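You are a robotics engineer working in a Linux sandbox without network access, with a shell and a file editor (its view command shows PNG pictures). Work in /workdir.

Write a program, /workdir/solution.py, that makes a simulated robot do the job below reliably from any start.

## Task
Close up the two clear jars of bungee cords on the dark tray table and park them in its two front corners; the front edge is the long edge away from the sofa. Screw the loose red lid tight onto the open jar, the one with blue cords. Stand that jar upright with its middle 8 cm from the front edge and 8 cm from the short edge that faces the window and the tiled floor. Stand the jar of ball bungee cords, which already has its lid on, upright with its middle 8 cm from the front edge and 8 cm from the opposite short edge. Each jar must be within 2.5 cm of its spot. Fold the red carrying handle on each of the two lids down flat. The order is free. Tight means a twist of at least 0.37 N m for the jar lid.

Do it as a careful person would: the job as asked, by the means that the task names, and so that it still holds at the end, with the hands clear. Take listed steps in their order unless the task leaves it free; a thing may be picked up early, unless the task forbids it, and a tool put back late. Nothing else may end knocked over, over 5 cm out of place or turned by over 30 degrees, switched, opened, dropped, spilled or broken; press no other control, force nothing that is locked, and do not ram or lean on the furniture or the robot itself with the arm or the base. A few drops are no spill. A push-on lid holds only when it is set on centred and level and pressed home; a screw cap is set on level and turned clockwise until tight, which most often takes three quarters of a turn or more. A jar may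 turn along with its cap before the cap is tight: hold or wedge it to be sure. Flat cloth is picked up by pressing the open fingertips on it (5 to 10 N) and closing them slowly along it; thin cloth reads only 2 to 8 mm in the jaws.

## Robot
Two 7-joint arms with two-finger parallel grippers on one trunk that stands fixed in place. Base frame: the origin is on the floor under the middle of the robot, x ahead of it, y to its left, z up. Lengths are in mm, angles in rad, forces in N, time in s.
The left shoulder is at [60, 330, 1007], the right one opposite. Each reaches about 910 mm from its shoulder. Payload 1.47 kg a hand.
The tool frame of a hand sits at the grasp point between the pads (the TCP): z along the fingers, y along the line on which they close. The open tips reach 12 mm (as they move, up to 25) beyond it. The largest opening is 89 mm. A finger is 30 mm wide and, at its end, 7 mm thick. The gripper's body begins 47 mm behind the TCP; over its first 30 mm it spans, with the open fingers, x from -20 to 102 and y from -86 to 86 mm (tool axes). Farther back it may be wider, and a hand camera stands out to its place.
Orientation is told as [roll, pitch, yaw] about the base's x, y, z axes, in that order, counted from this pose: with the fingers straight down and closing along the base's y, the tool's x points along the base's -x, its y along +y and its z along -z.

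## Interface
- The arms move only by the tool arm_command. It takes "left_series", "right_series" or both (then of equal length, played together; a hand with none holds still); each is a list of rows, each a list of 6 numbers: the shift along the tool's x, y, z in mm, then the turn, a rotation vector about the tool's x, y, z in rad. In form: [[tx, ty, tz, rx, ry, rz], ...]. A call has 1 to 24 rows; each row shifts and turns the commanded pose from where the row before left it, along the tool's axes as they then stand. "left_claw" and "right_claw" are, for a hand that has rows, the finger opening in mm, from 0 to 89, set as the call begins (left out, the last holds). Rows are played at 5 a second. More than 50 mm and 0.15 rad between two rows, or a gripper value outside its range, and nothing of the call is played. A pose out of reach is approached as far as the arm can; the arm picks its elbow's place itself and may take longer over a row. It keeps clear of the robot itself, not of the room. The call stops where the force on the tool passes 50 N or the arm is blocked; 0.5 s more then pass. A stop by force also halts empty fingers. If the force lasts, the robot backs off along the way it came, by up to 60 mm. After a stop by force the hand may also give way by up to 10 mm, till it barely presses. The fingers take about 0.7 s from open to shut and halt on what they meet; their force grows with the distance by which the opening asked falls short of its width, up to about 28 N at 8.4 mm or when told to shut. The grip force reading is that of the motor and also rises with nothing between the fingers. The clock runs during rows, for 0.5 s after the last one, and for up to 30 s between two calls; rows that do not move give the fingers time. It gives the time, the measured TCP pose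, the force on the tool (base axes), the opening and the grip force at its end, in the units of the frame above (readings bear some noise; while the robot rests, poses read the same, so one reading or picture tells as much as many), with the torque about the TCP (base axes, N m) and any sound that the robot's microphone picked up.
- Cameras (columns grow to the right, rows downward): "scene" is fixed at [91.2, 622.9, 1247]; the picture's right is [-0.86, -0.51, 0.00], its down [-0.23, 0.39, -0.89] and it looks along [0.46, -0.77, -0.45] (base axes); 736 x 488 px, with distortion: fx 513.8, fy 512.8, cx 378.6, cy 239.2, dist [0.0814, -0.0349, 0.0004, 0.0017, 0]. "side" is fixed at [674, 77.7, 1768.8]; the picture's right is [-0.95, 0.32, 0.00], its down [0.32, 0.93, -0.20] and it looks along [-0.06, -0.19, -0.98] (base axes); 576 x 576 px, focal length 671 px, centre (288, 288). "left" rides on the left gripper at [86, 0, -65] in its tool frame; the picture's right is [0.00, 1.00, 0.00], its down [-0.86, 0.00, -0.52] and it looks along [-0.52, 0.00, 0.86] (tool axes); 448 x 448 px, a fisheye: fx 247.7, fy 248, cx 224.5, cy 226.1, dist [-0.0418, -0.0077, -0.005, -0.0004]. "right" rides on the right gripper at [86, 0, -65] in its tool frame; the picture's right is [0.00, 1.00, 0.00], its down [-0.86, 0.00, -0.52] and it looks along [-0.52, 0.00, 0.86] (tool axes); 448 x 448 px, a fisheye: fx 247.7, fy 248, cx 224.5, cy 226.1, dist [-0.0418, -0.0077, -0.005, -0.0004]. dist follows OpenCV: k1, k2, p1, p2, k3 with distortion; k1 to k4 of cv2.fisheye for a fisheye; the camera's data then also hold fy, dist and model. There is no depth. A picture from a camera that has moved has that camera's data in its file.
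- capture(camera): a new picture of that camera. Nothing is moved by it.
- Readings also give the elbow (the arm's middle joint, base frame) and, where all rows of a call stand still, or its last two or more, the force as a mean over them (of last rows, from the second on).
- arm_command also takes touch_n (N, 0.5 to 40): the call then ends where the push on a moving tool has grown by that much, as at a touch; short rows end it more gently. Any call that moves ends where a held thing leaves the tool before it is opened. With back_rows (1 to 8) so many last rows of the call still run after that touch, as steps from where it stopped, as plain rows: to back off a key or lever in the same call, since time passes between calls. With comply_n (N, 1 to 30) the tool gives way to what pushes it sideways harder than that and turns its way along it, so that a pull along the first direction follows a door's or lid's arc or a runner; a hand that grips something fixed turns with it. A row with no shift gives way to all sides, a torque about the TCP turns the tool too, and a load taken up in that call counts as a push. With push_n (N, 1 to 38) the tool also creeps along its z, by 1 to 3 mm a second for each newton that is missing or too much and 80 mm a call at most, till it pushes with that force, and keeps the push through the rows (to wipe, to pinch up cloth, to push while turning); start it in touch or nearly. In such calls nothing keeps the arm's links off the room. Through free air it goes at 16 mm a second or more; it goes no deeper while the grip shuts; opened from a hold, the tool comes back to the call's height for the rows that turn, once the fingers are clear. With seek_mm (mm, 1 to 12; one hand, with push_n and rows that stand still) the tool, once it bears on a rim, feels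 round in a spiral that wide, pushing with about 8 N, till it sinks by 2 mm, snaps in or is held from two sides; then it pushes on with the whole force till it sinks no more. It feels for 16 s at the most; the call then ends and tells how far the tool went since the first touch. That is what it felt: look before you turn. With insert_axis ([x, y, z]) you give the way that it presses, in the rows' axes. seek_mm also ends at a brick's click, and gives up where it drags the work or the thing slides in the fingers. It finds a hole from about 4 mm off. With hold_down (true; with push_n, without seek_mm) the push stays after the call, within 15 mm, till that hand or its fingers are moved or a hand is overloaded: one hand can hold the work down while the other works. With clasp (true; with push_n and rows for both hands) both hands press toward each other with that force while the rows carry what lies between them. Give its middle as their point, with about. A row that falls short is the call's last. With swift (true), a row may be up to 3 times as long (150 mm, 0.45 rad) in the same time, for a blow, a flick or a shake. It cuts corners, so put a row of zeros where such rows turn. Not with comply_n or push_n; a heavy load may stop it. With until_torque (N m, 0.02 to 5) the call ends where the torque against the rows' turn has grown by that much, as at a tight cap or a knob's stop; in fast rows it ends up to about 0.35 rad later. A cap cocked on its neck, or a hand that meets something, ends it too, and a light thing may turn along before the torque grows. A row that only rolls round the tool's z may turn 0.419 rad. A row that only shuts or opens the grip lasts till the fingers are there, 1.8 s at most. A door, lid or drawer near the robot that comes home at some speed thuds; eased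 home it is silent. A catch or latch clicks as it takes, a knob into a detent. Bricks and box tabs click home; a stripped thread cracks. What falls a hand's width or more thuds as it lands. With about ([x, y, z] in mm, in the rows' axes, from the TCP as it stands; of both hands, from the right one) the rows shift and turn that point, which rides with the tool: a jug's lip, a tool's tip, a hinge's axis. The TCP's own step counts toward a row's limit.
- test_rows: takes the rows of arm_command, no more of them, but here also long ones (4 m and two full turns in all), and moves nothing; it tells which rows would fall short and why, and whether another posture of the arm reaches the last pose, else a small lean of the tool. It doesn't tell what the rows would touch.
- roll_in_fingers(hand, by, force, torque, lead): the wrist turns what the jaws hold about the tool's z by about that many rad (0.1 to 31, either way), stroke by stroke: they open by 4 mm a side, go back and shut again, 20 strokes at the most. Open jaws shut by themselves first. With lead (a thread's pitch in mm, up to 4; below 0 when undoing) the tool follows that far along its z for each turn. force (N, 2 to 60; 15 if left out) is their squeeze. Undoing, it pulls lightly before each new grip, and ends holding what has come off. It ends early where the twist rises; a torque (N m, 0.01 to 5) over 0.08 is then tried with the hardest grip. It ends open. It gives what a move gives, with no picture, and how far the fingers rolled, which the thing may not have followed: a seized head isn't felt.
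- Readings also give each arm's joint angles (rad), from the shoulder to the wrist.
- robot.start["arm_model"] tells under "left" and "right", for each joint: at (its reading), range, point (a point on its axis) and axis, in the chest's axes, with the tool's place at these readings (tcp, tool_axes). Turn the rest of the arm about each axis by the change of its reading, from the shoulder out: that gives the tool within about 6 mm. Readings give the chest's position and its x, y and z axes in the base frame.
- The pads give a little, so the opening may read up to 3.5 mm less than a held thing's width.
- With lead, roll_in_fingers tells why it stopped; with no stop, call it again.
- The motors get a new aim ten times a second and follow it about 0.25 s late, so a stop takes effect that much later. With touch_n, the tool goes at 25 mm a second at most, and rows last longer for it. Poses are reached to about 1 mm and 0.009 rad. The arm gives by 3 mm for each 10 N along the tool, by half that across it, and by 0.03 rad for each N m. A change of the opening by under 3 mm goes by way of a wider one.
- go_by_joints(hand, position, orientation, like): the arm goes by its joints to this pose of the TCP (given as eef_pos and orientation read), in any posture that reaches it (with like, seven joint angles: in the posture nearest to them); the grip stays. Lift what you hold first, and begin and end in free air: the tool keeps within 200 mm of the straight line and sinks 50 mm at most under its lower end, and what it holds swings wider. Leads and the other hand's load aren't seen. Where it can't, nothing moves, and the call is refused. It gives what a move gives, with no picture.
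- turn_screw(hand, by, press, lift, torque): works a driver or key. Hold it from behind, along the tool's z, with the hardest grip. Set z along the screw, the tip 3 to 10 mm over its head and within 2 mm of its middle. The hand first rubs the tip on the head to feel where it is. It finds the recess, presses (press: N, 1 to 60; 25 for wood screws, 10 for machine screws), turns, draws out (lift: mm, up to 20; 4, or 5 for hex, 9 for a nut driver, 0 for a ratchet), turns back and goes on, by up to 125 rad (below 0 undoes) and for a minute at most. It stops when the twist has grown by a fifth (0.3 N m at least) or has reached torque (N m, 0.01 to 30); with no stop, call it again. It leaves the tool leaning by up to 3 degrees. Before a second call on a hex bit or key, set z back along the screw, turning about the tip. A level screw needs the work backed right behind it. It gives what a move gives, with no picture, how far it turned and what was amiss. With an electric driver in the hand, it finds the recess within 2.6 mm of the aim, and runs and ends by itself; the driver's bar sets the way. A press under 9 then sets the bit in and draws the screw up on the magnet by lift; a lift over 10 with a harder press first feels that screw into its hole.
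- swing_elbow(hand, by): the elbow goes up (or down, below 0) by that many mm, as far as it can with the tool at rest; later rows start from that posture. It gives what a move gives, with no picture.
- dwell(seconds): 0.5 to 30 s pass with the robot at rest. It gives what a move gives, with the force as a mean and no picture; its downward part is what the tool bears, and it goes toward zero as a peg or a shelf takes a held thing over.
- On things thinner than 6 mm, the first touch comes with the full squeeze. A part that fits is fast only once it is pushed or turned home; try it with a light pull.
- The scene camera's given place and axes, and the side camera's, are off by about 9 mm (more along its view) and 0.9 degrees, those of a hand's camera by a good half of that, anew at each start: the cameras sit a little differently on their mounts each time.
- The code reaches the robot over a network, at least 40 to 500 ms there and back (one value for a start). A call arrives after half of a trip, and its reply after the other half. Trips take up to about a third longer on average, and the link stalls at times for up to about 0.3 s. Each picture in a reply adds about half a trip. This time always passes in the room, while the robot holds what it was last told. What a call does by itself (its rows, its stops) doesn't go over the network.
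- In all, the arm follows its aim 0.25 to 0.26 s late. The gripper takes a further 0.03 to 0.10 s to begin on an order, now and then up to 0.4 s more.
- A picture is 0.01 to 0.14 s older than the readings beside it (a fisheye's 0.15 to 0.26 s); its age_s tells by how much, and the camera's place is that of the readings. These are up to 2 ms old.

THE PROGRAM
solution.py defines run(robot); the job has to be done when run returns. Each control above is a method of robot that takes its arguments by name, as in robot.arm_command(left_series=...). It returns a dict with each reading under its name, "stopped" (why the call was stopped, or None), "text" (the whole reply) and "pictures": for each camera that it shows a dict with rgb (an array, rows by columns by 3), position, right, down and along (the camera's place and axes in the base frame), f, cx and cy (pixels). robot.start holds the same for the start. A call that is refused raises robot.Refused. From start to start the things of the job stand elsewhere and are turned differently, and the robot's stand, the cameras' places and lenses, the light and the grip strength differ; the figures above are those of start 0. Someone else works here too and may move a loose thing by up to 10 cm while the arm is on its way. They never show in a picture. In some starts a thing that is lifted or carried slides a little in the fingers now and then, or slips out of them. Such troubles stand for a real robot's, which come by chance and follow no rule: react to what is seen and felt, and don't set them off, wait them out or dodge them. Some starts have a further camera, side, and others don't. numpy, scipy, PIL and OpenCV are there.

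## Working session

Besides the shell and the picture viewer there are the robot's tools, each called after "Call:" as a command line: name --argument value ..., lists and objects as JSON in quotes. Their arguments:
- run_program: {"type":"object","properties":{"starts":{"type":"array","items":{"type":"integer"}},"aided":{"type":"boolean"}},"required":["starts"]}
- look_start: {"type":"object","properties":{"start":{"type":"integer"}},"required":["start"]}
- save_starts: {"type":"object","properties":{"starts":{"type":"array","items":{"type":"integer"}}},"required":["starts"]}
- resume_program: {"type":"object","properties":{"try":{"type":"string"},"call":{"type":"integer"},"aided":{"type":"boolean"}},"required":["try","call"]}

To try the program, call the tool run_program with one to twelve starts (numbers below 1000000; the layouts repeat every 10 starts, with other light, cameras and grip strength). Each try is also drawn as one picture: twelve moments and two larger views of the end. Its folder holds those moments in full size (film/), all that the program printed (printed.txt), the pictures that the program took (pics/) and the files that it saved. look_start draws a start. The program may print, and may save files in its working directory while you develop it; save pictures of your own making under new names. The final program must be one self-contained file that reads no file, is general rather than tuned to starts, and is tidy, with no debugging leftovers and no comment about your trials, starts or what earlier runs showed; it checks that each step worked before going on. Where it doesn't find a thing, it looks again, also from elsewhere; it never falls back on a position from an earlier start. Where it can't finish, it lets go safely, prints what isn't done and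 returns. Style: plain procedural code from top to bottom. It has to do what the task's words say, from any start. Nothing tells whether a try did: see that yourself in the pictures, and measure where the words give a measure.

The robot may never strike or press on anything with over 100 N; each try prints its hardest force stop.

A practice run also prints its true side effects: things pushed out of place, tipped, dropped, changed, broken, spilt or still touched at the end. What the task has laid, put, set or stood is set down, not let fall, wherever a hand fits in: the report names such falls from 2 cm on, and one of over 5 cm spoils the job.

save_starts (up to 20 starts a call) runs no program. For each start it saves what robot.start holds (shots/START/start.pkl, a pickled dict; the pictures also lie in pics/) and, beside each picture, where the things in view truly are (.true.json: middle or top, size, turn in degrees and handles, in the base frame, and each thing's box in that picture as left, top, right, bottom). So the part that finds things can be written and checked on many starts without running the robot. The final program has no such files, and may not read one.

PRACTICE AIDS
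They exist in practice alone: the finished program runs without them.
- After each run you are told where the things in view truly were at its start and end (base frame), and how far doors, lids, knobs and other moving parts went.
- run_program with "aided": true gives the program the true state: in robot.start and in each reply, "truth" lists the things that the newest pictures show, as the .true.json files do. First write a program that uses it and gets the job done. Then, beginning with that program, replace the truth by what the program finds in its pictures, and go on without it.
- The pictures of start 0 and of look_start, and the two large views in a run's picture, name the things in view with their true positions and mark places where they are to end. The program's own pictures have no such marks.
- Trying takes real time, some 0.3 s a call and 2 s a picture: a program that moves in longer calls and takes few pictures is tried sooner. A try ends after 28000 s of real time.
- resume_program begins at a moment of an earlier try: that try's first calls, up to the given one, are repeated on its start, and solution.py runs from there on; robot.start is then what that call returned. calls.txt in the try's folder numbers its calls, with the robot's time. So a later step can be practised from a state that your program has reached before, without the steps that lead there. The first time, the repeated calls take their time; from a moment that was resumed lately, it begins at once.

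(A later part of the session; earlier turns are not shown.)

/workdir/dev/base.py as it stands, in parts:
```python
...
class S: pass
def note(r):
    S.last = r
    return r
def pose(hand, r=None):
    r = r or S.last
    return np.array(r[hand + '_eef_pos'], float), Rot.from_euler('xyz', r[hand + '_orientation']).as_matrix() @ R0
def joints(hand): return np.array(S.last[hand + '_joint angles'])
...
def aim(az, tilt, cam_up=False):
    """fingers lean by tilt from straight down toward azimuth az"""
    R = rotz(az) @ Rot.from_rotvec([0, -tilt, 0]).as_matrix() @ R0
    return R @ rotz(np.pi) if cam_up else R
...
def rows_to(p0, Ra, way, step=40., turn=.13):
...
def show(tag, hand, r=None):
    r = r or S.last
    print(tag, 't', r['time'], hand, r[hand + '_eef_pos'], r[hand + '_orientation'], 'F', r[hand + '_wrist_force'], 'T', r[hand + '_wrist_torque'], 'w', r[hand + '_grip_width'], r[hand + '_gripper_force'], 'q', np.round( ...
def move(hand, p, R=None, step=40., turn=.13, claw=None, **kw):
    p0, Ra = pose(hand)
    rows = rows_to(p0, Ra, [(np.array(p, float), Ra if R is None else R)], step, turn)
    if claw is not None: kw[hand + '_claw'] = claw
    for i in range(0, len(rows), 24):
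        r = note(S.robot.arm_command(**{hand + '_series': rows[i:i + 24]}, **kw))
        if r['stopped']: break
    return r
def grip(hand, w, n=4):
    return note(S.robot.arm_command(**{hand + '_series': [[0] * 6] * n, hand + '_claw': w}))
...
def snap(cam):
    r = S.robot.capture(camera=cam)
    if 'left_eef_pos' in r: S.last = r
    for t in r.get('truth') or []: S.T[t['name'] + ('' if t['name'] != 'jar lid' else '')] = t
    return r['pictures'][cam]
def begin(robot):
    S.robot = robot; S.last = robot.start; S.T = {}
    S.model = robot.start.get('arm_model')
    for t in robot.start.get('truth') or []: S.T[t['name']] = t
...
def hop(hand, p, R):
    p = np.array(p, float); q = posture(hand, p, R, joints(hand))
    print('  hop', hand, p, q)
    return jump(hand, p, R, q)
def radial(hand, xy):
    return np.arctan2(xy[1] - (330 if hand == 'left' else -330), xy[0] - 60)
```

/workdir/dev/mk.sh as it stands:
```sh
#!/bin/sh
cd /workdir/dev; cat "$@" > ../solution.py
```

Call:
run_program --starts '[3]' --aided true

```text
start 3: the program ran to its end; ended at 57 s after 39 calls; force stops 0; side effects: none; picture: runs/003_start3/film.png
truly, at the start (base frame, mm): blue-cord bungee jar middle [707.0, 36.0, 767.0], turned -90.0 degrees; tray table top [707.0, -50.0, 660.0], turned -90.0 degrees; blue-cord bungee jar handle middle [669.0, 156.0, 702.0], turned to 90.0 degrees (shut 0.0, open 100.0); ball bungee jar middle [737.0, -144.0, 767.0], turned -90.0 degrees; ball bungee jar handle middle [737.0, -145.0, 899.0], turned to 90.0 degrees (shut 0.0, open 100.0); jar lid middle [737.0, -144.0, 868.0], turned -90.0 degrees
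truly, at the end (base frame, mm): blue-cord bungee jar middle [707.0, 36.0, 767.0], turned -90.0 degrees; tray table top [707.0, -50.0, 660.0], turned -90.0 degrees; blue-cord bungee jar handle middle [669.0, 156.0, 702.0], turned to 90.0 degrees (shut 0.0, open 100.0); ball bungee jar middle [736.0, -145.0, 767.0], turned -90.0 degrees; ball bungee jar handle middle [736.0, -146.0, 899.0], turned to 90.0 degrees (shut 0.0, open 100.0); strapped ball bungee bundle middle [736.0, -145.0, 754.0], turned -60.0 degrees; jar lid middle [736.0, -145.0, 868.0], turned -90.0 degrees; strapped blue-cord bungee bundle middle [707.0, 36.0, 754.0], turned -2.0 degrees; jar lid middle [670.0, 156.0, 671.0], turned -90.0 degrees
truly, parts that move: blue-cord bungee jar handle turns from 0 (shut) to 100 (open) degrees: 90 at the start, 90 to 90 on the way, 90 at the end; ball bungee jar handle turns from 0 (shut) to 100 (open) degrees: 90 at the start, 90 to 90 on the way, 90 at the end
[-0.01, 0.02, 0.0] w 88.6 0.1 q [0.42, 0.4, 0.0, 1.84, -0.01, 0.36, 0.0] stop None
over t 21.8 left [704.2, 34.9, 929.3] [0.002, 0.028, 2.721] F [0.0, -0.3, 0.6] T [-0.01, -0.03, -0.01] w 88.6 0.1 q [0.43, 1.07, 0.01, 0.52, -0.01, 1.53, 0.01] stop None
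ball t 25.7 left [706.3, -117.7, 950.9] [0.0, 0.539, 2.529] F [-0.8, 0.4, 0.3] T [0.0, -0.01, 0.0] w 88.6 0.0 q [0.57, 0.8, 0.06, 1.14, -0.05, 0.67, 0.02] stop None
lid t 33.6 left [671.6, 155.2, 744.6] [0.002, -0.004, -2.918] F [-0.4, 0.1, 0.4] T [-0.03, 0.0, -0.01] w 88.6 0.1 q [0.46, 0.86, -0.24, 1.45, 0.24, 0.86, 0.36] stop None
  hop right [ 635.85 -208.57  960.  ] [ 0.19  0.46 -0.31  2.3  -0.79 -1.07 -2.75]
pre t 40.5 right [635.4, -208.2, 959.6] [0.002, -1.278, 0.567] F [0.4, 0.6, -0.2] T [-0.01, -0.03, -0.02] w 88.7 0.1 q [0.21, 0.47, -0.34, 2.3, -0.79, -1.08, -2.73] stop None
pre t 42.5 right [635.9, -209.8, 779.8] [0.002, -1.279, 0.569] F [-0.4, -1.3, 0.3] T [0.0, 0.04, 0.0] w 88.7 0.1 q [0.16, 1.03, -0.23, 2.09, -0.57, -1.36, -2.95] stop None
at t 44.7 right [738.4, -143.8, 779.2] [0.002, -1.278, 0.569] F [0.5, 0.6, 0.1] T [-0.02, -0.03, 0.0] w 88.7 0.0 q [0.28, 1.18, -0.28, 1.64, -0.51, -1.09, -2.74] stop None
grip t 47.3 right [738.3, -143.7, 779.6] [-0.002, -1.278, 0.571] F [0.1, -0.9, -0.4] T [0.01, 0.0, 0.0] w 69.4 27.5 q [0.28, 1.18, -0.28, 1.64, -0.51, -1.09, -2.74] stop None
grip t 49.1 right [738.3, -143.7, 779.6] [-0.002, -1.278, 0.571] F [-1.6, 0.0, -0.3] T [-0.02, 0.02, -0.02] w 69.4 28.0 q [0.28, 1.18, -0.28, 1.64, -0.51, -1.09, -2.74] stop None
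lift t 52.5 right [737.1, -143.6, 790.4] [0.0, -1.278, 0.569] F [-0.1, -0.8, -3.5] T [-0.01, 0.01, 0.0] w 69.4 27.6 q [0.28, 1.14, -0.28, 1.67, -0.52, -1.09, -2.73] stop None
{'name': 'ball bungee jar', 'centre': [736.0, -144.0, 778.0], 'size': [71.0, 71.0, 215.0], 'yaw': -90.0, 'tilt': 0, 'foot_top_z': [671.0, 886.0]}
down t 54.4 right [736.9, -144.2, 779.6] [-0.002, -1.278, 0.571] F [0.0, 0.0, -2.7] T [0.01, -0.02, -0.01] w 69.4 27.7 q [0.28, 1.18, -0.28, 1.65, -0.51, -1.09, -2.74] stop stopped in row 1 (right hand): the force on the tool changed by as much as was asked; the commanded pose now lies on the row's line, as far along as the tool got
time: 54.4
left_eef_pos: [668.4, 154.7, 1001.7]
left_orientation: [0.002, -0.002, -2.918]
left_wrist_force: [-0.4, 0.2, 0.8]
left_wrist_torque: [0.0, 0.02, 0.01]
left_grip_width: 88.6
left_gripper_force: 0.1
left_joint angles: [0.449, 0.607, -0.272, 1.117, 0.157, 1.438, 0.424]
left_elbow: [255.8, 25
```

```bash
cd /workdir; cat > dev/mont.py <<'E'
import sys,glob
from PIL import Image, ImageDraw
# usage: mont.py out ncols width files...
out,nc,w=sys.argv[1],int(sys.argv[2]),int(sys.argv[3]); fs=sys.argv[4:]
ims=[Image.open(f).convert('RGB') for f in fs]
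ims=[im.resize((w,int(im.height*w/im.width)),Image.BICUBIC) for im in ims]
h=max(im.height for im in ims)
M=Image.new('RGB',(w*nc,h*((len(ims)+nc-1)//nc)))
for k,(im,f) in enumerate(zip(ims,fs)):
    ImageDraw.Draw(im).text((3,3),f.split('/')[-1],fill=(255,255,0)); M.paste(im,((k%nc)*w,(k//nc)*h))
M.save(out)
E
ls runs/003_start3/pics/*.png | xargs -n1 basename | tr '\n' ' '; head -14 runs/003_start3/printed.txt | cut -c1-200; python3 dev/mont.py view/a.png 4 448 $(ls runs/003_start3/pics/*_left.png runs/003_start3/pics/*_right.png | grep -v 000_)
```

```text
000_left.png 000_right.png 000_scene.png 000_side.png 005_left.png 007_left.png 010_left.png 012_left.png 016_left.png 017_scene.png 019_left.png 023_left.png 028_left.png 032_right.png 034_right.png 035_scene.png 037_right.png 038_scene.png 044_right.png a t 2.3 right [401.2, -420.2, 1076.8] [0.007, 0.002, 0.304] F [0.1, 0.7, 0.1] T [-0.07, -0.03, 0.0] w 88.7 0.1 q [1.13, -0.89, -0.87, 2.08, -0.64, 1.7, -3.05] stop None
a t 3.4 right [401.5, -420.1, 1076.6] [0.002, 0.003, 0.3] F [0.3, -0.1, 0.3] T [0.01, 0.02, -0.04] w 88.7 0.1 q [1.13, -0.89, -0.87, 2.08, -0.64, 1.7, -3.05] stop None
  hop left [ 580.7   209.12 1050.03] [ 0.23 -0.17 -0.    2.2  -0.    0.57  0.  ]
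hi t 7.1 left [580.7, 209.3, 1049.4] [0.002, 0.534, 2.917] F [-0.2, 0.3, 0.0] T [-0.03, -0.03, 0.06] w 88.6 0.0 q [0.23, -0.17, -0.0, 2.2, 0.0, 0.58, 0.0] stop None
  hop left [ 664.14   18.49 1050.03] [ 0.48  0.31 -0.    1.62 -0.    0.67  0.  ]
hi t 9.8 left [664.6, 19.8, 1049.9] [0.004, 0.541, 2.671] F [0.6, 0.3, 0.5] T [-0.02, -0.01, -0.02] w 88.6 0.0 q [0.46, 0.31, 0.02, 1.62, -0.01, 0.67, 0.01] stop None
  hop left [ 520.6    -8.67 1050.03] [ 0.78  0.08  0.    1.84 -0.55  0.98  1.25]
hi t 13.5 left [520.6, -8.9, 1049.9] [0.003, 0.539, -2.925] F [0.4, 0.4, 0.0] T [0.02, 0.02, -0.01] w 88.6 0.1 q [0.81, 0.08, -0.03, 1.84, -0.54, 0.98, 1.25] stop None
  hop left [ 670.27   52.69 1020.03] [ 0.43  0.3  -0.    1.72 -0.    0.58  0.  ]
hi t 16.3 left [670.3, 52.4, 1019.2] [0.003, 0.537, 2.714] F [-0.6, -0.1, -0.8] T [-0.06, 0.01, 0.0] w 88.6 0.1 q [0.42, 0.3, 0.01, 1.72, 0.0, 0.58, -0.0] stop None
top t 17.9 left [671.9, 54.4, 932.3] [-0.005, 0.541, 2.712] F [-0.8, -0.2, 0.1] T [0.01, 0.03, 0.0] w 88.6 0.1 q [0.42, 0.4, 0.01, 1.84, -0.01, 0.36, 0.0] stop None
top t 19.0 left [671.8, 54.4, 932.2] [-0.005, 0.541, 2.712] F [-0.2, -0.2, 0.6] T [-0.01, 0.02, 0.0] w 88.6 0.1 q [0.42, 0.4, 0.0, 1.84, -0.01, 0.36, 0.0] stop None
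over t 21.8 left [704.2, 34.9, 929.3] [0.002, 0.028, 2.721] F [0.0, -0.3, 0.6] T [-0.01, -0.03, -0.01] w 88.6 0.1 q [0.43, 1.07, 0.01, 0.52, -0.01, 1.53, 0.01] stop None
ball t 25.7 left [706.3, -117.7, 950.9] [0.0, 0.539, 2.529] F [-0.8, 0.4, 0.3] T [0.0, -0.01, 0.0] w 88.6 0.0 q [0.57, 0.8, 0.06, 1.14, -0.05, 0.67, 0.02] stop None
```

View /workdir/view/a.png

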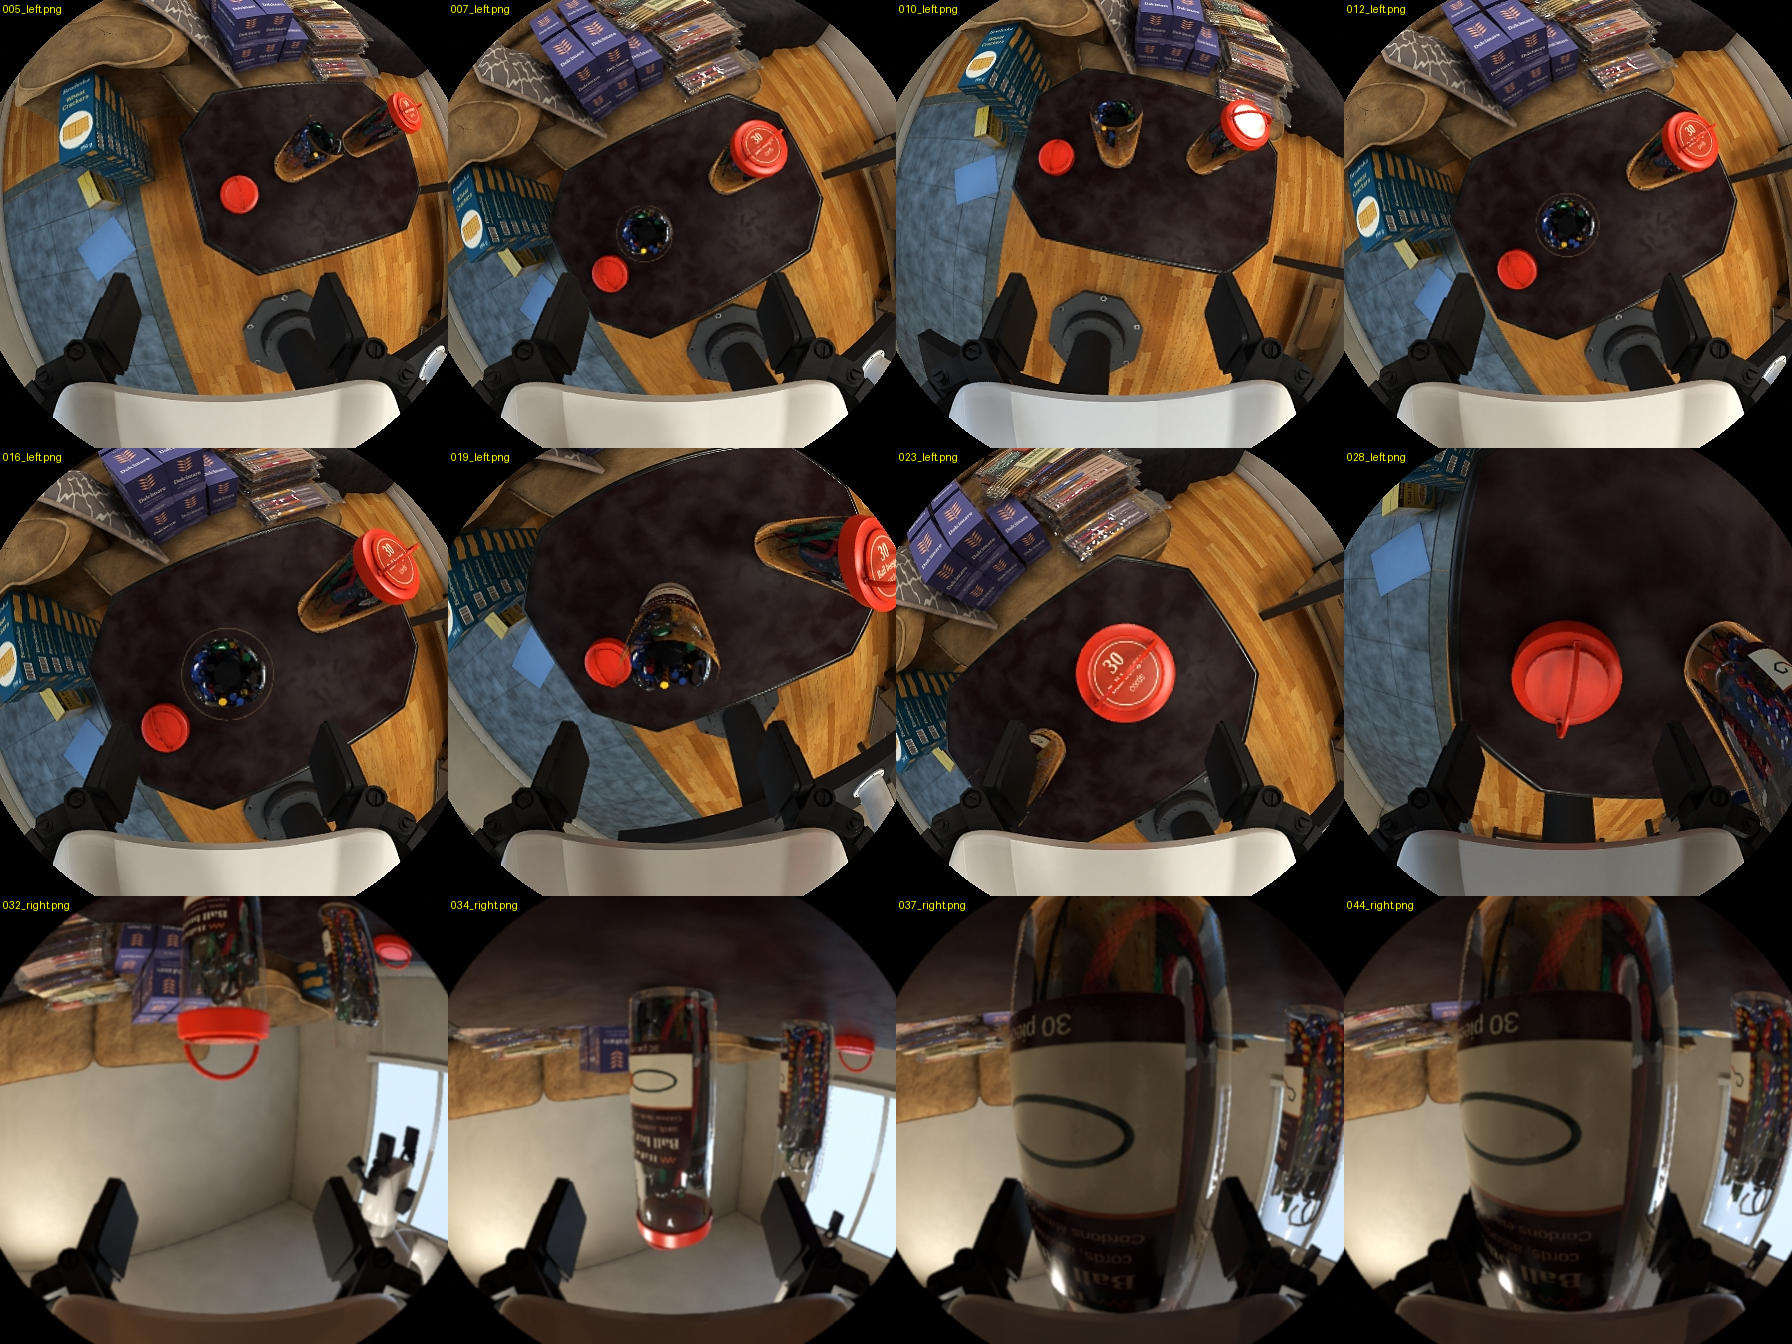

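```bash
cd /workdir/dev && cat >> base.py <<'E'
def fine(hand, p, R=None, n=2):
    for i in range(n):
        p0, Ra = pose(hand)
        rows = rows_to(p0, Ra, [(np.array(p, float), Ra if R is None else R)]) + [[0] * 6]
        note(S.robot.arm_command(**{hand + '_series': rows}))
def brief(tag, hand):
    r = S.last
    print(tag, r[hand + '_eef_pos'], 'yaw', r[hand + '_orientation'][2], 'F', r[hand + '_wrist_force'], 'T', r[hand + '_wrist_torque'], 'w', r[hand + '_grip_width'], (r['stopped'] or '')[:90], [v for k, v in r.items() if 'sound' in k or 'hear' in k])
E
cat > e2.py <<'E'
def run(robot):
    begin(robot)
    T = S.T
    blue = np.array(T['blue-cord bungee jar']['centre']); ball = np.array(T['ball bungee jar']['centre']); lid = np.array(T['blue-cord bungee jar handle']['pivot'])
    az = radial('right', blue) + .3
    R = aim(az, 1.28); d = np.r_[np.cos(az), np.sin(az), 0]
    p = np.r_[blue[:2], 780] - 90 * d
    hop('right', p + [0, 0, 200], R); show('pre', 'right')
    move('right', p); fine('right', np.r_[blue[:2], 780] - 3 * d, R)
    grip('right', 0); show('grip', 'right');
    W = np.array([560, 0, 780.])
    move('right', np.r_[blue[:2], 790] - 3 * d); move('right', W + [0, 0, 10] - 3 * d); fine('right', W + [0, 0, 3] - 3 * d, R)
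    move('right', W - [0, 0, 10] - 3 * d, touch_n=2); show('down', 'right')
    R = aim(radial('left', lid) + 2., 0, True)
    hop('left', np.r_[lid[:2], 980], R); move('left', np.r_[lid[:2], 720], R); fine('left', np.r_[lid[:2], 690], R)
    move('left', np.r_[lid[:2], 660], touch_n=3); brief('table', 'left')
    fine('left', np.r_[lid[:2], 681], R); grip('left', 0); brief('lid', 'left'); snap('left')
    move('left', np.r_[lid[:2], 930]); brief('lid', 'left'); snap('left'); snap('scene')
    blue = np.array(T['blue-cord bungee jar']['centre']); print(T['blue-cord bungee jar'], T['blue-cord bungee jar handle'])
    R = aim(radial('left', blue) + 2.4, 0, True)
    move('left', np.r_[blue[:2], 930], R); fine('left', np.r_[blue[:2], 905], R); show('above', 'left'); snap('left'); print(T['blue-cord bungee jar handle'])
    move('left', np.r_[blue[:2], 865], touch_n=3, step=3); brief('touch', 'left'); snap('scene'); print(T['blue-cord bungee jar handle'])
    for k in range(13):
        note(robot.arm_command(left_series=[[0, 0, 0, 0, 0, .2]] * 2 + [[0] * 6] * 2, push_n=6, until_torque=.5)); brief(k, 'left')
        if S.last['stopped']: break
    print(S.last['text'])
    snap('scene'); print(T['blue-cord bungee jar handle'], T['blue-cord bungee jar'])
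E
./mk.sh base.py e2.py
```

```text
(no output)
```

Call:
run_program --starts '[3]' --aided true

```text
start 3: the program ran to its end; ended at 55 s after 37 calls; force stops 0; side effects: jar is still touched; jar/cap is still touched; picture: runs/004_start3/film.png
truly, at the start (base frame, mm): blue-cord bungee jar middle [707.0, 36.0, 767.0], turned -90.0 degrees; tray table top [707.0, -50.0, 660.0], turned -90.0 degrees; blue-cord bungee jar handle middle [669.0, 156.0, 702.0], turned to 90.0 degrees (shut 0.0, open 100.0); ball bungee jar middle [737.0, -144.0, 767.0], turned -90.0 degrees; ball bungee jar handle middle [737.0, -145.0, 899.0], turned to 90.0 degrees (shut 0.0, open 100.0); jar lid middle [737.0, -144.0, 868.0], turned -90.0 degrees
truly, at the end (base frame, mm): blue-cord bungee jar middle [562.0, 1.0, 768.0], turned -90.0 degrees; tray table top [707.0, -50.0, 660.0], turned -90.0 degrees; blue-cord bungee jar handle middle [564.0, 2.0, 911.0], turned to 90.0 degrees (shut 0.0, open 100.0); ball bungee jar middle [737.0, -144.0, 767.0], turned -90.0 degrees; ball bungee jar handle middle [737.0, -145.0, 899.0], turned to 90.0 degrees (shut 0.0, open 100.0); jar lid middle [562.0, 1.0, 881.0], turned 111.0 degrees; strapped blue-cord bungee bundle middle [561.0, 1.0, 754.0], turned -1.0 degrees; jar lid middle [737.0, -144.0, 868.0], turned -90.0 degrees; strapped ball bungee bundle middle [737.0, -144.0, 754.0], turned -58.0 degrees
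truly, parts that move: blue-cord bungee jar handle turns from 0 (shut) to 100 (open) degrees: 90 at the start, 90 to 90 on the way, 90 at the end; ball bungee jar handle turns from 0 (shut) to 100 (open) degrees: 90 at the start, 90 to 90 on the way, 90 at the end
62.0, 1.0, 905.0], 'now': 90.0, 'shut_open': [0.0, 100.0]}
touch [561.8, 1.7, 895.7] yaw -1.32 F [-0.6, -1.3, 0.4] T [-0.01, 0.05, -0.01] w 75.3 stopped in row 5 (left hand): the force on the tool changed by as much as was asked; the c []
{'name': 'blue-cord bungee jar handle', 'centre': [561.0, 1.0, 917.0], 'handles': [[562.0, 1.0, 927.0]], 'moves': 'turns', 'axis': [-0.99, -0.13, 0.0], 'pivot': [562.0, 1.0, 896.0], 'now': 90.0, 'shut_open': [0.0, 100.0]}
0 [561.5, -0.2, 895.5] yaw -1.721 F [-1.6, -1.6, 5.5] T [0.13, 0.14, 0.04] w 75.3  []
1 [561.4, 0.0, 895.6] yaw -2.124 F [-1.2, -1.4, 6.6] T [0.16, 0.09, 0.08] w 75.3  []
2 [561.7, 0.4, 895.6] yaw -2.519 F [-1.9, -0.3, 5.9] T [0.17, 0.19, 0.07] w 75.3  []
3 [561.6, 0.4, 895.7] yaw -2.918 F [-1.2, -0.8, 6.1] T [0.21, 0.14, 0.07] w 75.3  []
4 [561.9, 0.6, 895.7] yaw 2.963 F [-2.0, -0.7, 5.6] T [0.2, 0.11, 0.03] w 75.3  []
5 [562.0, 0.9, 895.5] yaw 2.568 F [-2.7, -0.2, 5.8] T [0.19, -0.05, 0.06] w 75.3  []
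6 [562.2, 1.7, 890.2] yaw 2.164 F [1.4, 0.8, -0.2] T [-0.01, -0.02, 0.02] w 75.3  []
7 [562.4, 0.3, 890.4] yaw 2.086 F [-1.3, -1.5, 0.9] T [-0.06, 0.03, -0.31] w 75.3 stopped in row 2 (left hand): the torque grew by the amount asked; the commanded pose is n []
time: 54.7
left_eef_pos: [562.4, 0.3, 890.4]
left_orientation: [0.009, 0.004, 2.086]
left_wrist_force: [-1.3, -1.5, 0.9]
left_wrist_torque: [-0.06, 0.03, -0.31]
left_grip_width: 75.3
left_gripper_force: 27.8
left_joint angles: [0.23, 0.55, 0.438, 1.569, -0.243, 1.08, -0.328]
left_elbow: [244.3, 265.8, 1231.1]
right_eef_pos: [559.3, -1.7, 780.8]
right_orientation: [-0.011, -1.278, 0.815]
right_wrist_force: [-0.1, 0.7, -2.2]
right_wrist_torque: [-0.05, 0.04, 0.36]
right_grip_width: 67.7
right_gripper_force: 27.7
right_joint angles: [0.71, 1.042, -0.319, 2.126, -0.328, -1.36, -2.875]
right_elbow: [283.9, -159.8, 1111.3]
left joints allow a turn about the tool's z of: [2.967, -3.665]
chest position: [0.0, -0.0, 1007.1]
chest axes: [[1.0, 0.0, 0.0], [0.0, 1.0, 0.0], [0.0, 0.0, 1.0]]
stopped in row 2 (left hand): the torque grew by the amount asked; the commanded pose is now the measured one
{'name': 'blue-cord bungee jar handle', 'centre': [563.0, 1.0, 911.0], 'handles': [[563.0, 1.0, 921.0]], 'moves': 'turns', 'axis': [0.92, 0.39, -0.01], 'pivot': [562.0, 1.0, 890.0], 'now': 90.0, 'shut_open': [0.0, 100.0]} {'name': 'blue-cord bungee jar', 'centre': [561.0, 1.0, 768.0], 'size': [71.0, 71.0, 215.0], 'yaw': -90.0, 'tilt': 0, 'foot_top_z': [660.0, 875.0]}
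```

```bash
cd /workdir; head -14 runs/004_start3/printed.txt | cut -c1-330; ls runs/004_start3/pics/*.png | xargs -n1 basename | tr '\n' ' '; cat runs/004_start3/calls.txt | tr '\n' ';'; python3 dev/mont.py view/a.png 3 600 $(ls runs/004_start3/pics/*.png | grep -v 000_)
```

```text
  hop right [645.26 -29.48 980.  ] [ 0.31  0.54 -0.11  2.04 -0.82 -0.88 -2.67]
pre t 3.7 right [645.4, -29.1, 980.2] [0.012, -1.278, 0.801] F [0.2, 0.2, -0.3] T [-0.02, -0.02, 0.0] w 88.7 0.1 q [0.31, 0.53, -0.12, 2.04, -0.82, -0.87, -2.67] stop None
grip t 10.3 right [704.8, 32.3, 780.4] [-0.007, -1.274, 0.82] F [-0.7, 1.2, 1.7] T [0.01, 0.01, 0.02] w 67.7 27.7 q [0.48, 1.24, -0.24, 1.46, -0.56, -0.97, -2.7] stop None
down t 16.4 right [558.9, -1.4, 780.7] [-0.002, -1.281, 0.817] F [-1.0, -0.2, -0.1] T [-0.05, 0.0, 0.02] w 67.7 27.9 q [0.7, 1.05, -0.32, 2.12, -0.34, -1.37, -2.87] stop stopped in row 1 (right hand): the force on the tool changed by as much as was asked; the commanded pose now lies on the row's line, as far along as the tool go
  hop left [670. 156. 980.] [ 0.27  0.59  0.01  1.18 -0.    1.37  2.  ]
table [670.3, 154.2, 672.3] yaw -1.428 F [-0.5, 0.5, 0.8] T [0.03, -0.03, 0.03] w 88.6 stopped in row 1 (left hand): the force on the tool changed by as much as was asked; the c []
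lid [669.6, 156.8, 681.0] yaw -1.419 F [0.5, -0.1, -0.5] T [0.0, 0.01, 0.05] w 75.3  []
lid [667.4, 156.6, 927.5] yaw -1.419 F [-0.3, 1.0, -0.8] T [-0.02, -0.03, 0.0] w 75.3  []
{'name': 'blue-cord bungee jar', 'centre': [562.0, 2.0, 768.0], 'size': [71.0, 71.0, 215.0], 'yaw': -90.0, 'tilt': 0, 'foot_top_z': [660.0, 875.0]} {'name': 'blue-cord bungee jar handle', 'centre': [667.0, 156.0, 949.0], 'handles': [[668.0, 156.0, 959.0]], 'moves': 'turns', 'axis': [-1.0, -0.03, 0.0], 'pivot': [668.0, 156.0, 928
above t 40.4 left [562.1, 1.7, 905.5] [-0.003, -0.005, -1.32] F [0.2, 0.7, 0.1] T [-0.04, -0.02, -0.02] w 75.3 28.0 q [0.59, 0.49, -0.02, 1.56, 0.02, 1.09, 2.39] stop None
{'name': 'blue-cord bungee jar handle', 'centre': [561.0, 1.0, 926.0], 'handles': [[562.0, 1.0, 936.0]], 'moves': 'turns', 'axis': [-0.99, -0.13, 0.0], 'pivot': [562.0, 1.0, 905.0], 'now': 90.0, 'shut_open': [0.0, 100.0]}
touch [561.8, 1.7, 895.7] yaw -1.32 F [-0.6, -1.3, 0.4] T [-0.01, 0.05, -0.01] w 75.3 stopped in row 5 (left hand): the force on the tool changed by as much as was asked; the c []
{'name': 'blue-cord bungee jar handle', 'centre': [561.0, 1.0, 917.0], 'handles': [[562.0, 1.0, 927.0]], 'moves': 'turns', 'axis': [-0.99, -0.13, 0.0], 'pivot': [562.0, 1.0, 896.0], 'now': 90.0, 'shut_open': [0.0, 100.0]}
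0 [561.5, -0.2, 895.5] yaw -1.721 F [-1.6, -1.6, 5.5] T [0.13, 0.14, 0.04] w 75.3  []
000_left.png 000_right.png 000_scene.png 000_side.png 023_left.png 026_left.png 027_scene.png 031_left.png 034_scene.png 045_scene.png 1 3.7 s go_by_joints;2 5.7 s arm_command;3 7.2 s arm_command;4 8.3 s arm_command;5 10.3 s arm_command;6 11.3 s arm_command;7 12.9 s arm_command;8 14.0 s arm_command;9 15.2 s arm_command;10 16.4 s arm_command;11 22.4 s go_by_joints;12 24.7 s arm_command;13 26.0 s arm_command;14 27.1 s arm_command;15 29.0 s arm_command;16 30.1 s arm_command;17 31.2 s arm_command;18 33.0 s arm_command;19 33.2 s capture;20 35.5 s arm_command;21 35.7 s capture;22 36.1 s capture;23 37.9 s arm_command;24 39.2 s arm_command;25 40.4 s arm_command;26 40.6 s capture;27 42.5 s arm_command;28 42.7 s capture;29 44.4 s arm_command;30 45.9 s arm_command;31 47.5 s arm_command;32 49.0 s arm_command;33 50.6 s arm_command;34 52.1 s arm_command;35 53.6 s arm_command;36 54.7 s arm_command;37 54.9 s capture;
```

View /workdir/view/a.png

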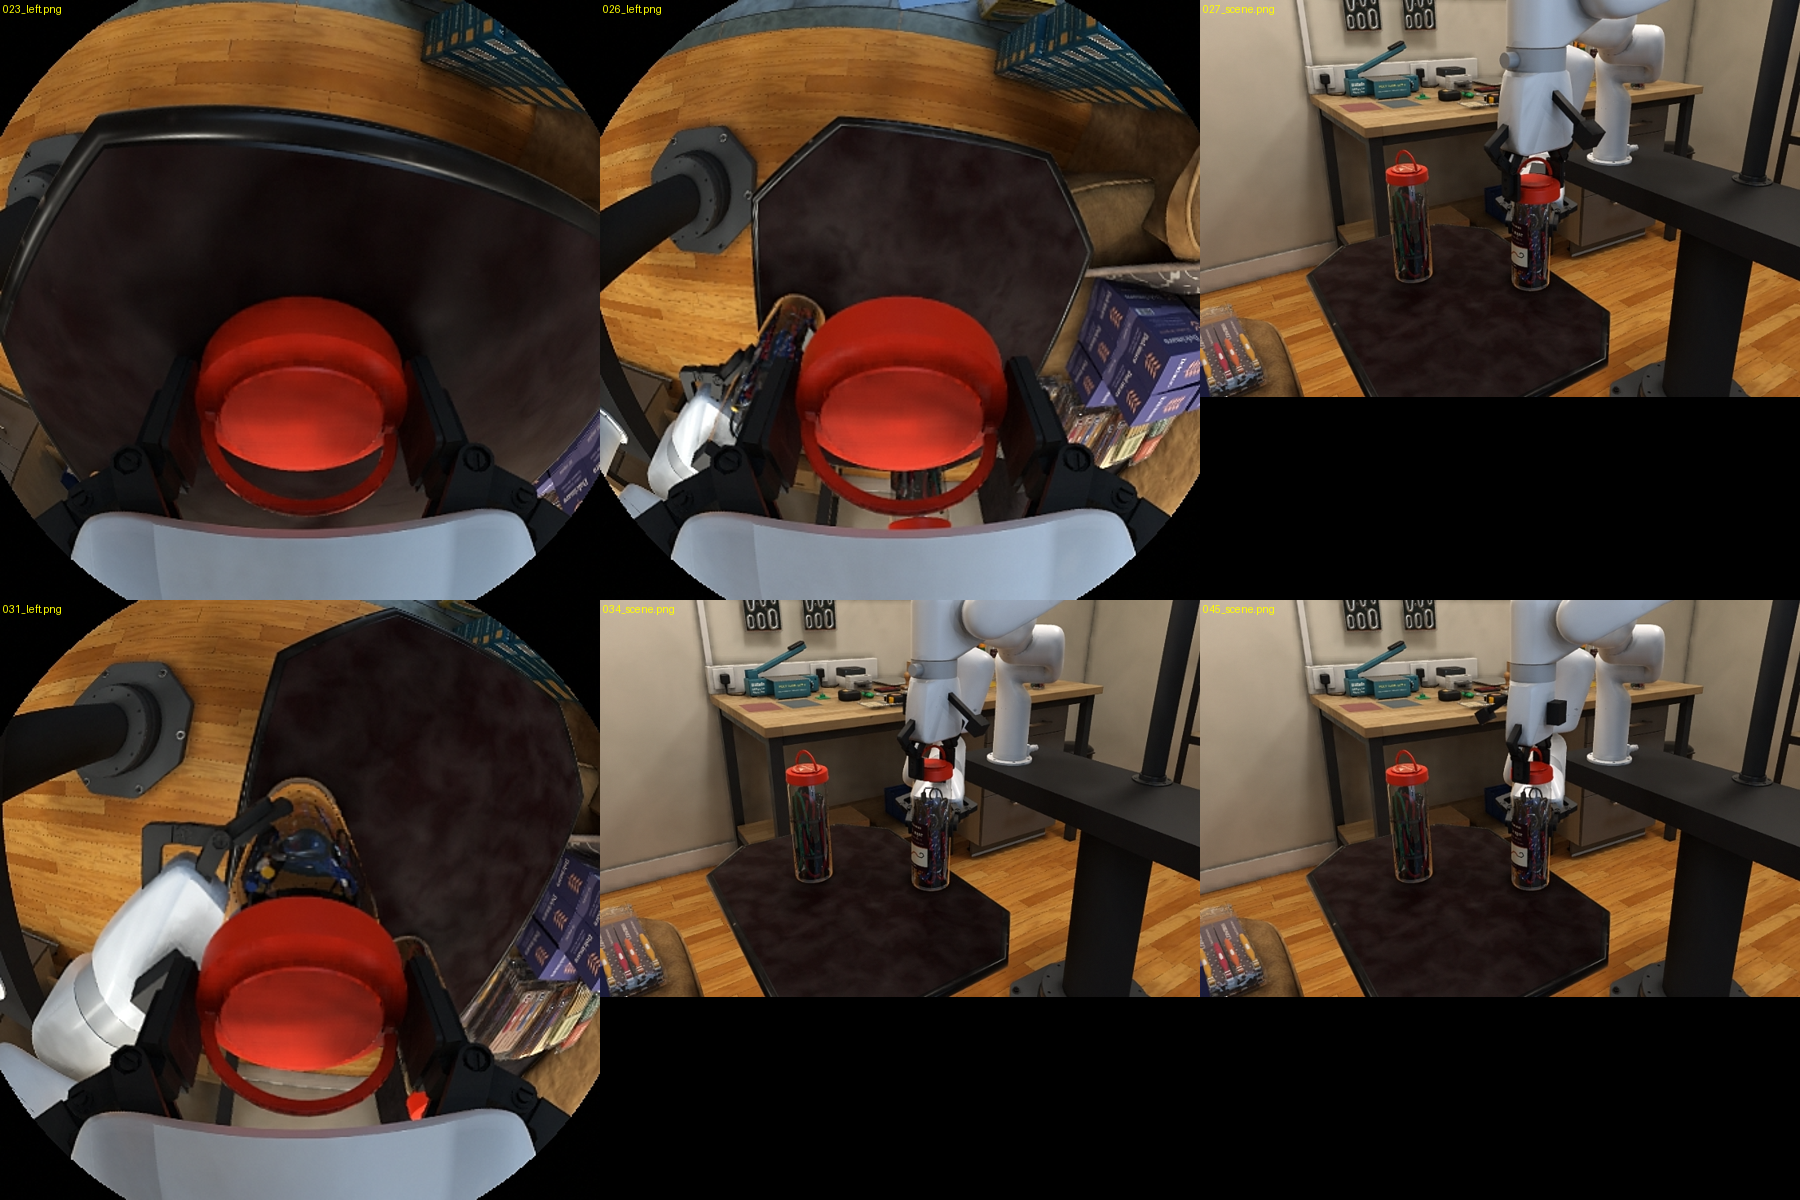

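```bash
cd /workdir/dev && cat > e3.py <<'E'
def run(robot):
    begin(robot)
    T = S.T
    def cmd(tag, rows, **kw):
        note(robot.arm_command(left_series=rows, **kw)); brief(tag, 'left'); print('      R', S.last['right_wrist_force'], S.last['right_wrist_torque'], S.last['right_eef_pos'])
    Z = [[0] * 6]
    cmd('still', Z * 3)
    cmd('push6', Z * 8, push_n=6)
    cmd('push12', Z * 8, push_n=12)
    for k in range(6):
        cmd('turn', [[0, 0, 0, 0, 0, .04]] * 2 + Z * 2, push_n=8, until_torque=.4)
        if S.last['stopped']: break
    for k in range(4):
        cmd('back', [[0, 0, 0, 0, 0, -.2]] * 2 + Z * 2, push_n=8, until_torque=.5)
    for k in range(10):
        cmd('turn', [[0, 0, 0, 0, 0, .2]] * 2 + Z * 2, push_n=8, until_torque=.4)
        if S.last['stopped']: break
    snap('scene'); print(T['blue-cord bungee jar handle'], T['blue-cord bungee jar'])
E
./mk.sh base.py e3.py
```

```text
(no output)
```

Call:
resume_program --try "runs/004_start3" --call 35 --aided true

```text
start 3: the program ran to its end; ended at 93 s after 24 calls; force stops 0; side effects: jar is still touched; jar/cap is still touched; picture: runs/005_start3/film.png
truly, at the start (base frame, mm): blue-cord bungee jar middle [707.0, 36.0, 767.0], turned -90.0 degrees; tray table top [707.0, -50.0, 660.0], turned -90.0 degrees; blue-cord bungee jar handle middle [669.0, 156.0, 702.0], turned to 90.0 degrees (shut 0.0, open 100.0); ball bungee jar middle [737.0, -144.0, 767.0], turned -90.0 degrees; ball bungee jar handle middle [737.0, -145.0, 899.0], turned to 90.0 degrees (shut 0.0, open 100.0); jar lid middle [737.0, -144.0, 868.0], turned -90.0 degrees
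truly, at the end (base frame, mm): blue-cord bungee jar middle [562.0, 1.0, 768.0], turned -90.0 degrees; tray table top [707.0, -50.0, 660.0], turned -90.0 degrees; blue-cord bungee jar handle middle [562.0, 0.0, 900.0], turned to 90.0 degrees (shut 0.0, open 100.0); ball bungee jar middle [737.0, -144.0, 767.0], turned -90.0 degrees; ball bungee jar handle middle [737.0, -145.0, 899.0], turned to 90.0 degrees (shut 0.0, open 100.0); jar lid middle [562.0, 1.0, 870.0], turned -50.0 degrees; strapped blue-cord bungee bundle middle [562.0, 1.0, 754.0], turned -1.0 degrees; jar lid middle [737.0, -144.0, 868.0], turned -90.0 degrees; strapped ball bungee bundle middle [737.0, -144.0, 754.0], turned -58.0 degrees
truly, parts that move: blue-cord bungee jar handle turns from 0 (shut) to 100 (open) degrees: 90 at the start, 90 to 90 on the way, 90 at the end; ball bungee jar handle turns from 0 (shut) to 100 (open) degrees: 90 at the start, 90 to 90 on the way, 90 at the end
 yaw 2.082 F [-1.4, 2.0, 7.3] T [0.07, 0.02, -0.07] w 75.1  []
      R [1.4, -1.7, -1.5] [0.07, -0.08, 0.05] [558.6, -1.6, 780.7]
back [563.1, 0.8, 881.7] yaw 2.482 F [-2.2, 1.6, 10.0] T [0.23, 0.02, -0.04] w 75.1  []
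      R [1.3, -2.1, -1.1] [0.04, 0.0, 0.05] [558.7, -1.5, 780.7]
back [563.3, 1.1, 881.8] yaw 2.883 F [-1.7, 1.1, 6.4] T [0.28, -0.08, -0.04] w 75.1  []
      R [-0.1, -1.8, 1.0] [-0.17, 0.04, 0.0] [558.7, -1.6, 780.8]
back [563.1, 1.3, 881.7] yaw -3.002 F [0.6, 2.1, 6.8] T [0.19, -0.02, -0.08] w 75.1  []
      R [1.6, -1.4, -1.8] [0.05, 0.03, 0.05] [558.5, -1.6, 780.7]
turn [562.7, 1.3, 881.4] yaw 2.883 F [-1.0, -0.3, 8.1] T [0.55, -0.14, 0.07] w 75.1  []
      R [1.4, -1.5, -0.2] [-0.36, 0.09, -0.15] [558.6, -1.6, 780.7]
turn [562.9, 1.0, 881.3] yaw 2.485 F [-3.1, 0.6, 7.5] T [0.35, -0.52, -0.01] w 75.1  []
      R [3.4, -0.6, -0.1] [-0.03, 0.35, 0.1] [558.7, -1.6, 780.8]
turn [562.2, 0.8, 881.1] yaw 2.091 F [-1.4, 0.7, 7.8] T [-0.08, 0.14, 0.08] w 75.1  []
      R [-0.2, -1.8, -3.0] [-0.07, -0.09, -0.15] [558.6, -1.6, 780.7]
turn [561.9, 0.9, 880.9] yaw 1.688 F [-2.5, 1.3, 7.8] T [-0.03, 0.08, 0.11] w 75.1  []
      R [0.7, -0.8, -1.3] [0.05, -0.07, -0.09] [558.6, -1.5, 780.8]
turn [561.9, 0.6, 880.7] yaw 1.285 F [-3.8, 1.4, 9.0] T [0.14, 0.46, 0.1] w 75.1  []
      R [2.6, -1.2, -3.9] [0.08, -0.3, -0.09] [558.9, -1.6, 780.8]
turn [561.9, 0.7, 880.2] yaw 0.888 F [-2.6, 1.7, 6.8] T [0.03, 0.1, 0.09] w 75.1  []
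      R [2.9, -1.8, -0.1] [0.11, 0.0, -0.1] [559.0, -1.6, 780.8]
turn [562.0, 0.7, 880.0] yaw 0.484 F [-3.3, 1.5, 8.6] T [0.07, 0.09, 0.07] w 75.1  []
      R [3.3, -0.8, -2.2] [0.11, 0.05, -0.1] [559.2, -1.8, 780.9]
turn [561.4, 1.2, 879.7] yaw 0.091 F [-2.6, 1.9, 7.2] T [0.06, 0.11, 0.07] w 75.1  []
      R [2.3, -1.1, -0.1] [0.11, -0.03, -0.08] [559.0, -1.8, 780.8]
turn [561.5, 1.3, 879.5] yaw -0.311 F [-2.0, 2.7, 7.2] T [0.04, 0.08, 0.03] w 75.1  []
      R [1.4, -2.7, -0.7] [0.11, 0.05, -0.07] [559.0, -2.0, 780.8]
turn [561.8, 1.5, 879.3] yaw -0.714 F [-2.9, 3.5, 8.8] T [0.04, 0.14, 0.04] w 75.1  []
      R [1.8, -2.1, -0.3] [0.27, -0.07, -0.01] [559.0, -2.1, 780.8]
{'name': 'blue-cord bungee jar handle', 'centre': [562.0, 0.0, 900.0], 'handles': [[562.0, 1.0, 910.0]], 'moves': 'turns', 'axis': [-0.75, -0.67, 0.0], 'pivot': [562.0, 1.0, 879.0], 'now': 90.0, 'shut_open': [0.0, 100.0]} {'name': 'blue-cord bungee jar', 'centre': [562.0, 1.0, 768.0], 'size': [71.0, 71.0, 215.0], 'yaw': -90.0, 'tilt': 0, 'foot_top_z': [660.0, 875.0]}
```

```bash
cd /workdir; head -22 runs/005_start3/printed.txt | cut -c1-200; tail -3 runs/005_start3/calls.txt; cd dev;  cat > e3.py <<'E'
def run(robot):
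    begin(robot)
    T = S.T
    def cmd(tag, rows, **kw):
        note(robot.arm_command(left_series=rows, **kw)); brief(tag, 'left'); print('      R', S.last['right_wrist_force'], S.last['right_wrist_torque'], S.last['right_eef_pos'], joints('left')[6])
    Z = [[0] * 6]
    grip('left', 89); cmd('back', [[0, 0, 0, 0, 0, -.4]] * 12 + Z); grip('left', 0)
    for k in range(12):
        cmd('turn', [[0, 0, 0, 0, 0, .1]] * 4 + Z * 2, push_n=5, until_torque=.4)
        if S.last['stopped']: break
    for k in range(5):
        cmd('more', [[0, 0, 0, 0, 0, .02]] * 2 + Z * 3)
        if abs(S.last['left_wrist_torque'][2]) > .7: break
    print(S.last['text'][-300:])
    snap('scene'); print(T['blue-cord bungee jar handle'], T['blue-cord bungee jar'])
E
./mk.sh base.py e3.py
```

```text
still [562.0, 1.0, 889.6] yaw 2.161 F [0.0, 0.0, 0.2] T [0.01, -0.02, -0.01] w 75.1  []
      R [-0.1, 1.2, -0.5] [-0.04, 0.05, -0.01] [558.3, -1.2, 780.8]
push6 [562.4, 1.0, 881.7] yaw 2.161 F [-2.0, 0.6, 5.8] T [0.1, 0.08, 0.0] w 75.1  []
      R [1.7, -0.6, -1.8] [0.09, -0.03, 0.03] [558.5, -1.5, 780.8]
push12 [562.3, 0.7, 881.6] yaw 2.161 F [-2.6, 1.0, 10.1] T [0.11, 0.07, 0.07] w 75.1  []
      R [2.0, -1.5, -1.0] [-0.04, 0.14, -0.01] [558.7, -1.7, 780.7]
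turn [562.3, 0.8, 881.6] yaw 2.084 F [-1.6, 0.4, 7.5] T [-0.07, -0.1, 0.07] w 75.1  []
      R [1.1, -1.7, -1.8] [0.0, -0.03, -0.15] [558.7, -1.6, 780.8]
turn [562.1, 0.9, 881.5] yaw 2.005 F [-1.7, 1.0, 8.4] T [0.01, 0.0, 0.0] w 75.1  []
      R [1.2, -1.7, -1.2] [0.16, -0.09, -0.01] [558.7, -1.5, 780.8]
turn [562.0, 0.7, 881.4] yaw 1.93 F [-1.8, 2.0, 7.7] T [0.03, 0.08, 0.04] w 75.1  []
      R [0.5, -1.3, -1.7] [0.05, -0.02, -0.06] [558.6, -1.6, 780.7]
turn [561.9, 0.7, 881.4] yaw 1.843 F [-1.9, 0.4, 7.3] T [0.05, -0.06, 0.06] w 75.1  []
      R [0.6, -1.5, -0.9] [-0.01, 0.03, -0.1] [558.6, -1.6, 780.8]
turn [561.7, 0.7, 881.3] yaw 1.766 F [-0.7, 1.3, 7.9] T [0.08, 0.06, 0.09] w 75.1  []
      R [-0.1, -2.2, -1.7] [0.02, -0.02, -0.1] [558.6, -1.5, 780.7]
turn [561.8, 0.7, 881.2] yaw 1.687 F [-2.5, 0.9, 8.0] T [0.09, 0.07, 0.06] w 75.1  []
      R [0.9, -1.0, -1.0] [0.01, -0.02, -0.09] [558.7, -1.5, 780.7]
back [562.0, 0.7, 881.5] yaw 2.082 F [-1.4, 2.0, 7.3] T [0.07, 0.02, -0.07] w 75.1  []
      R [1.4, -1.7, -1.5] [0.07, -0.08, 0.05] [558.6, -1.6, 780.7]
back [563.1, 0.8, 881.7] yaw 2.482 F [-2.2, 1.6, 10.0] T [0.23, 0.02, -0.04] w 75.1  []
      R [1.3, -2.1, -1.1] [0.04, 0.0, 0.05] [558.7, -1.5, 780.7]
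57 90.7 s arm_command
58 92.2 s arm_command
59 92.5 s capture
```

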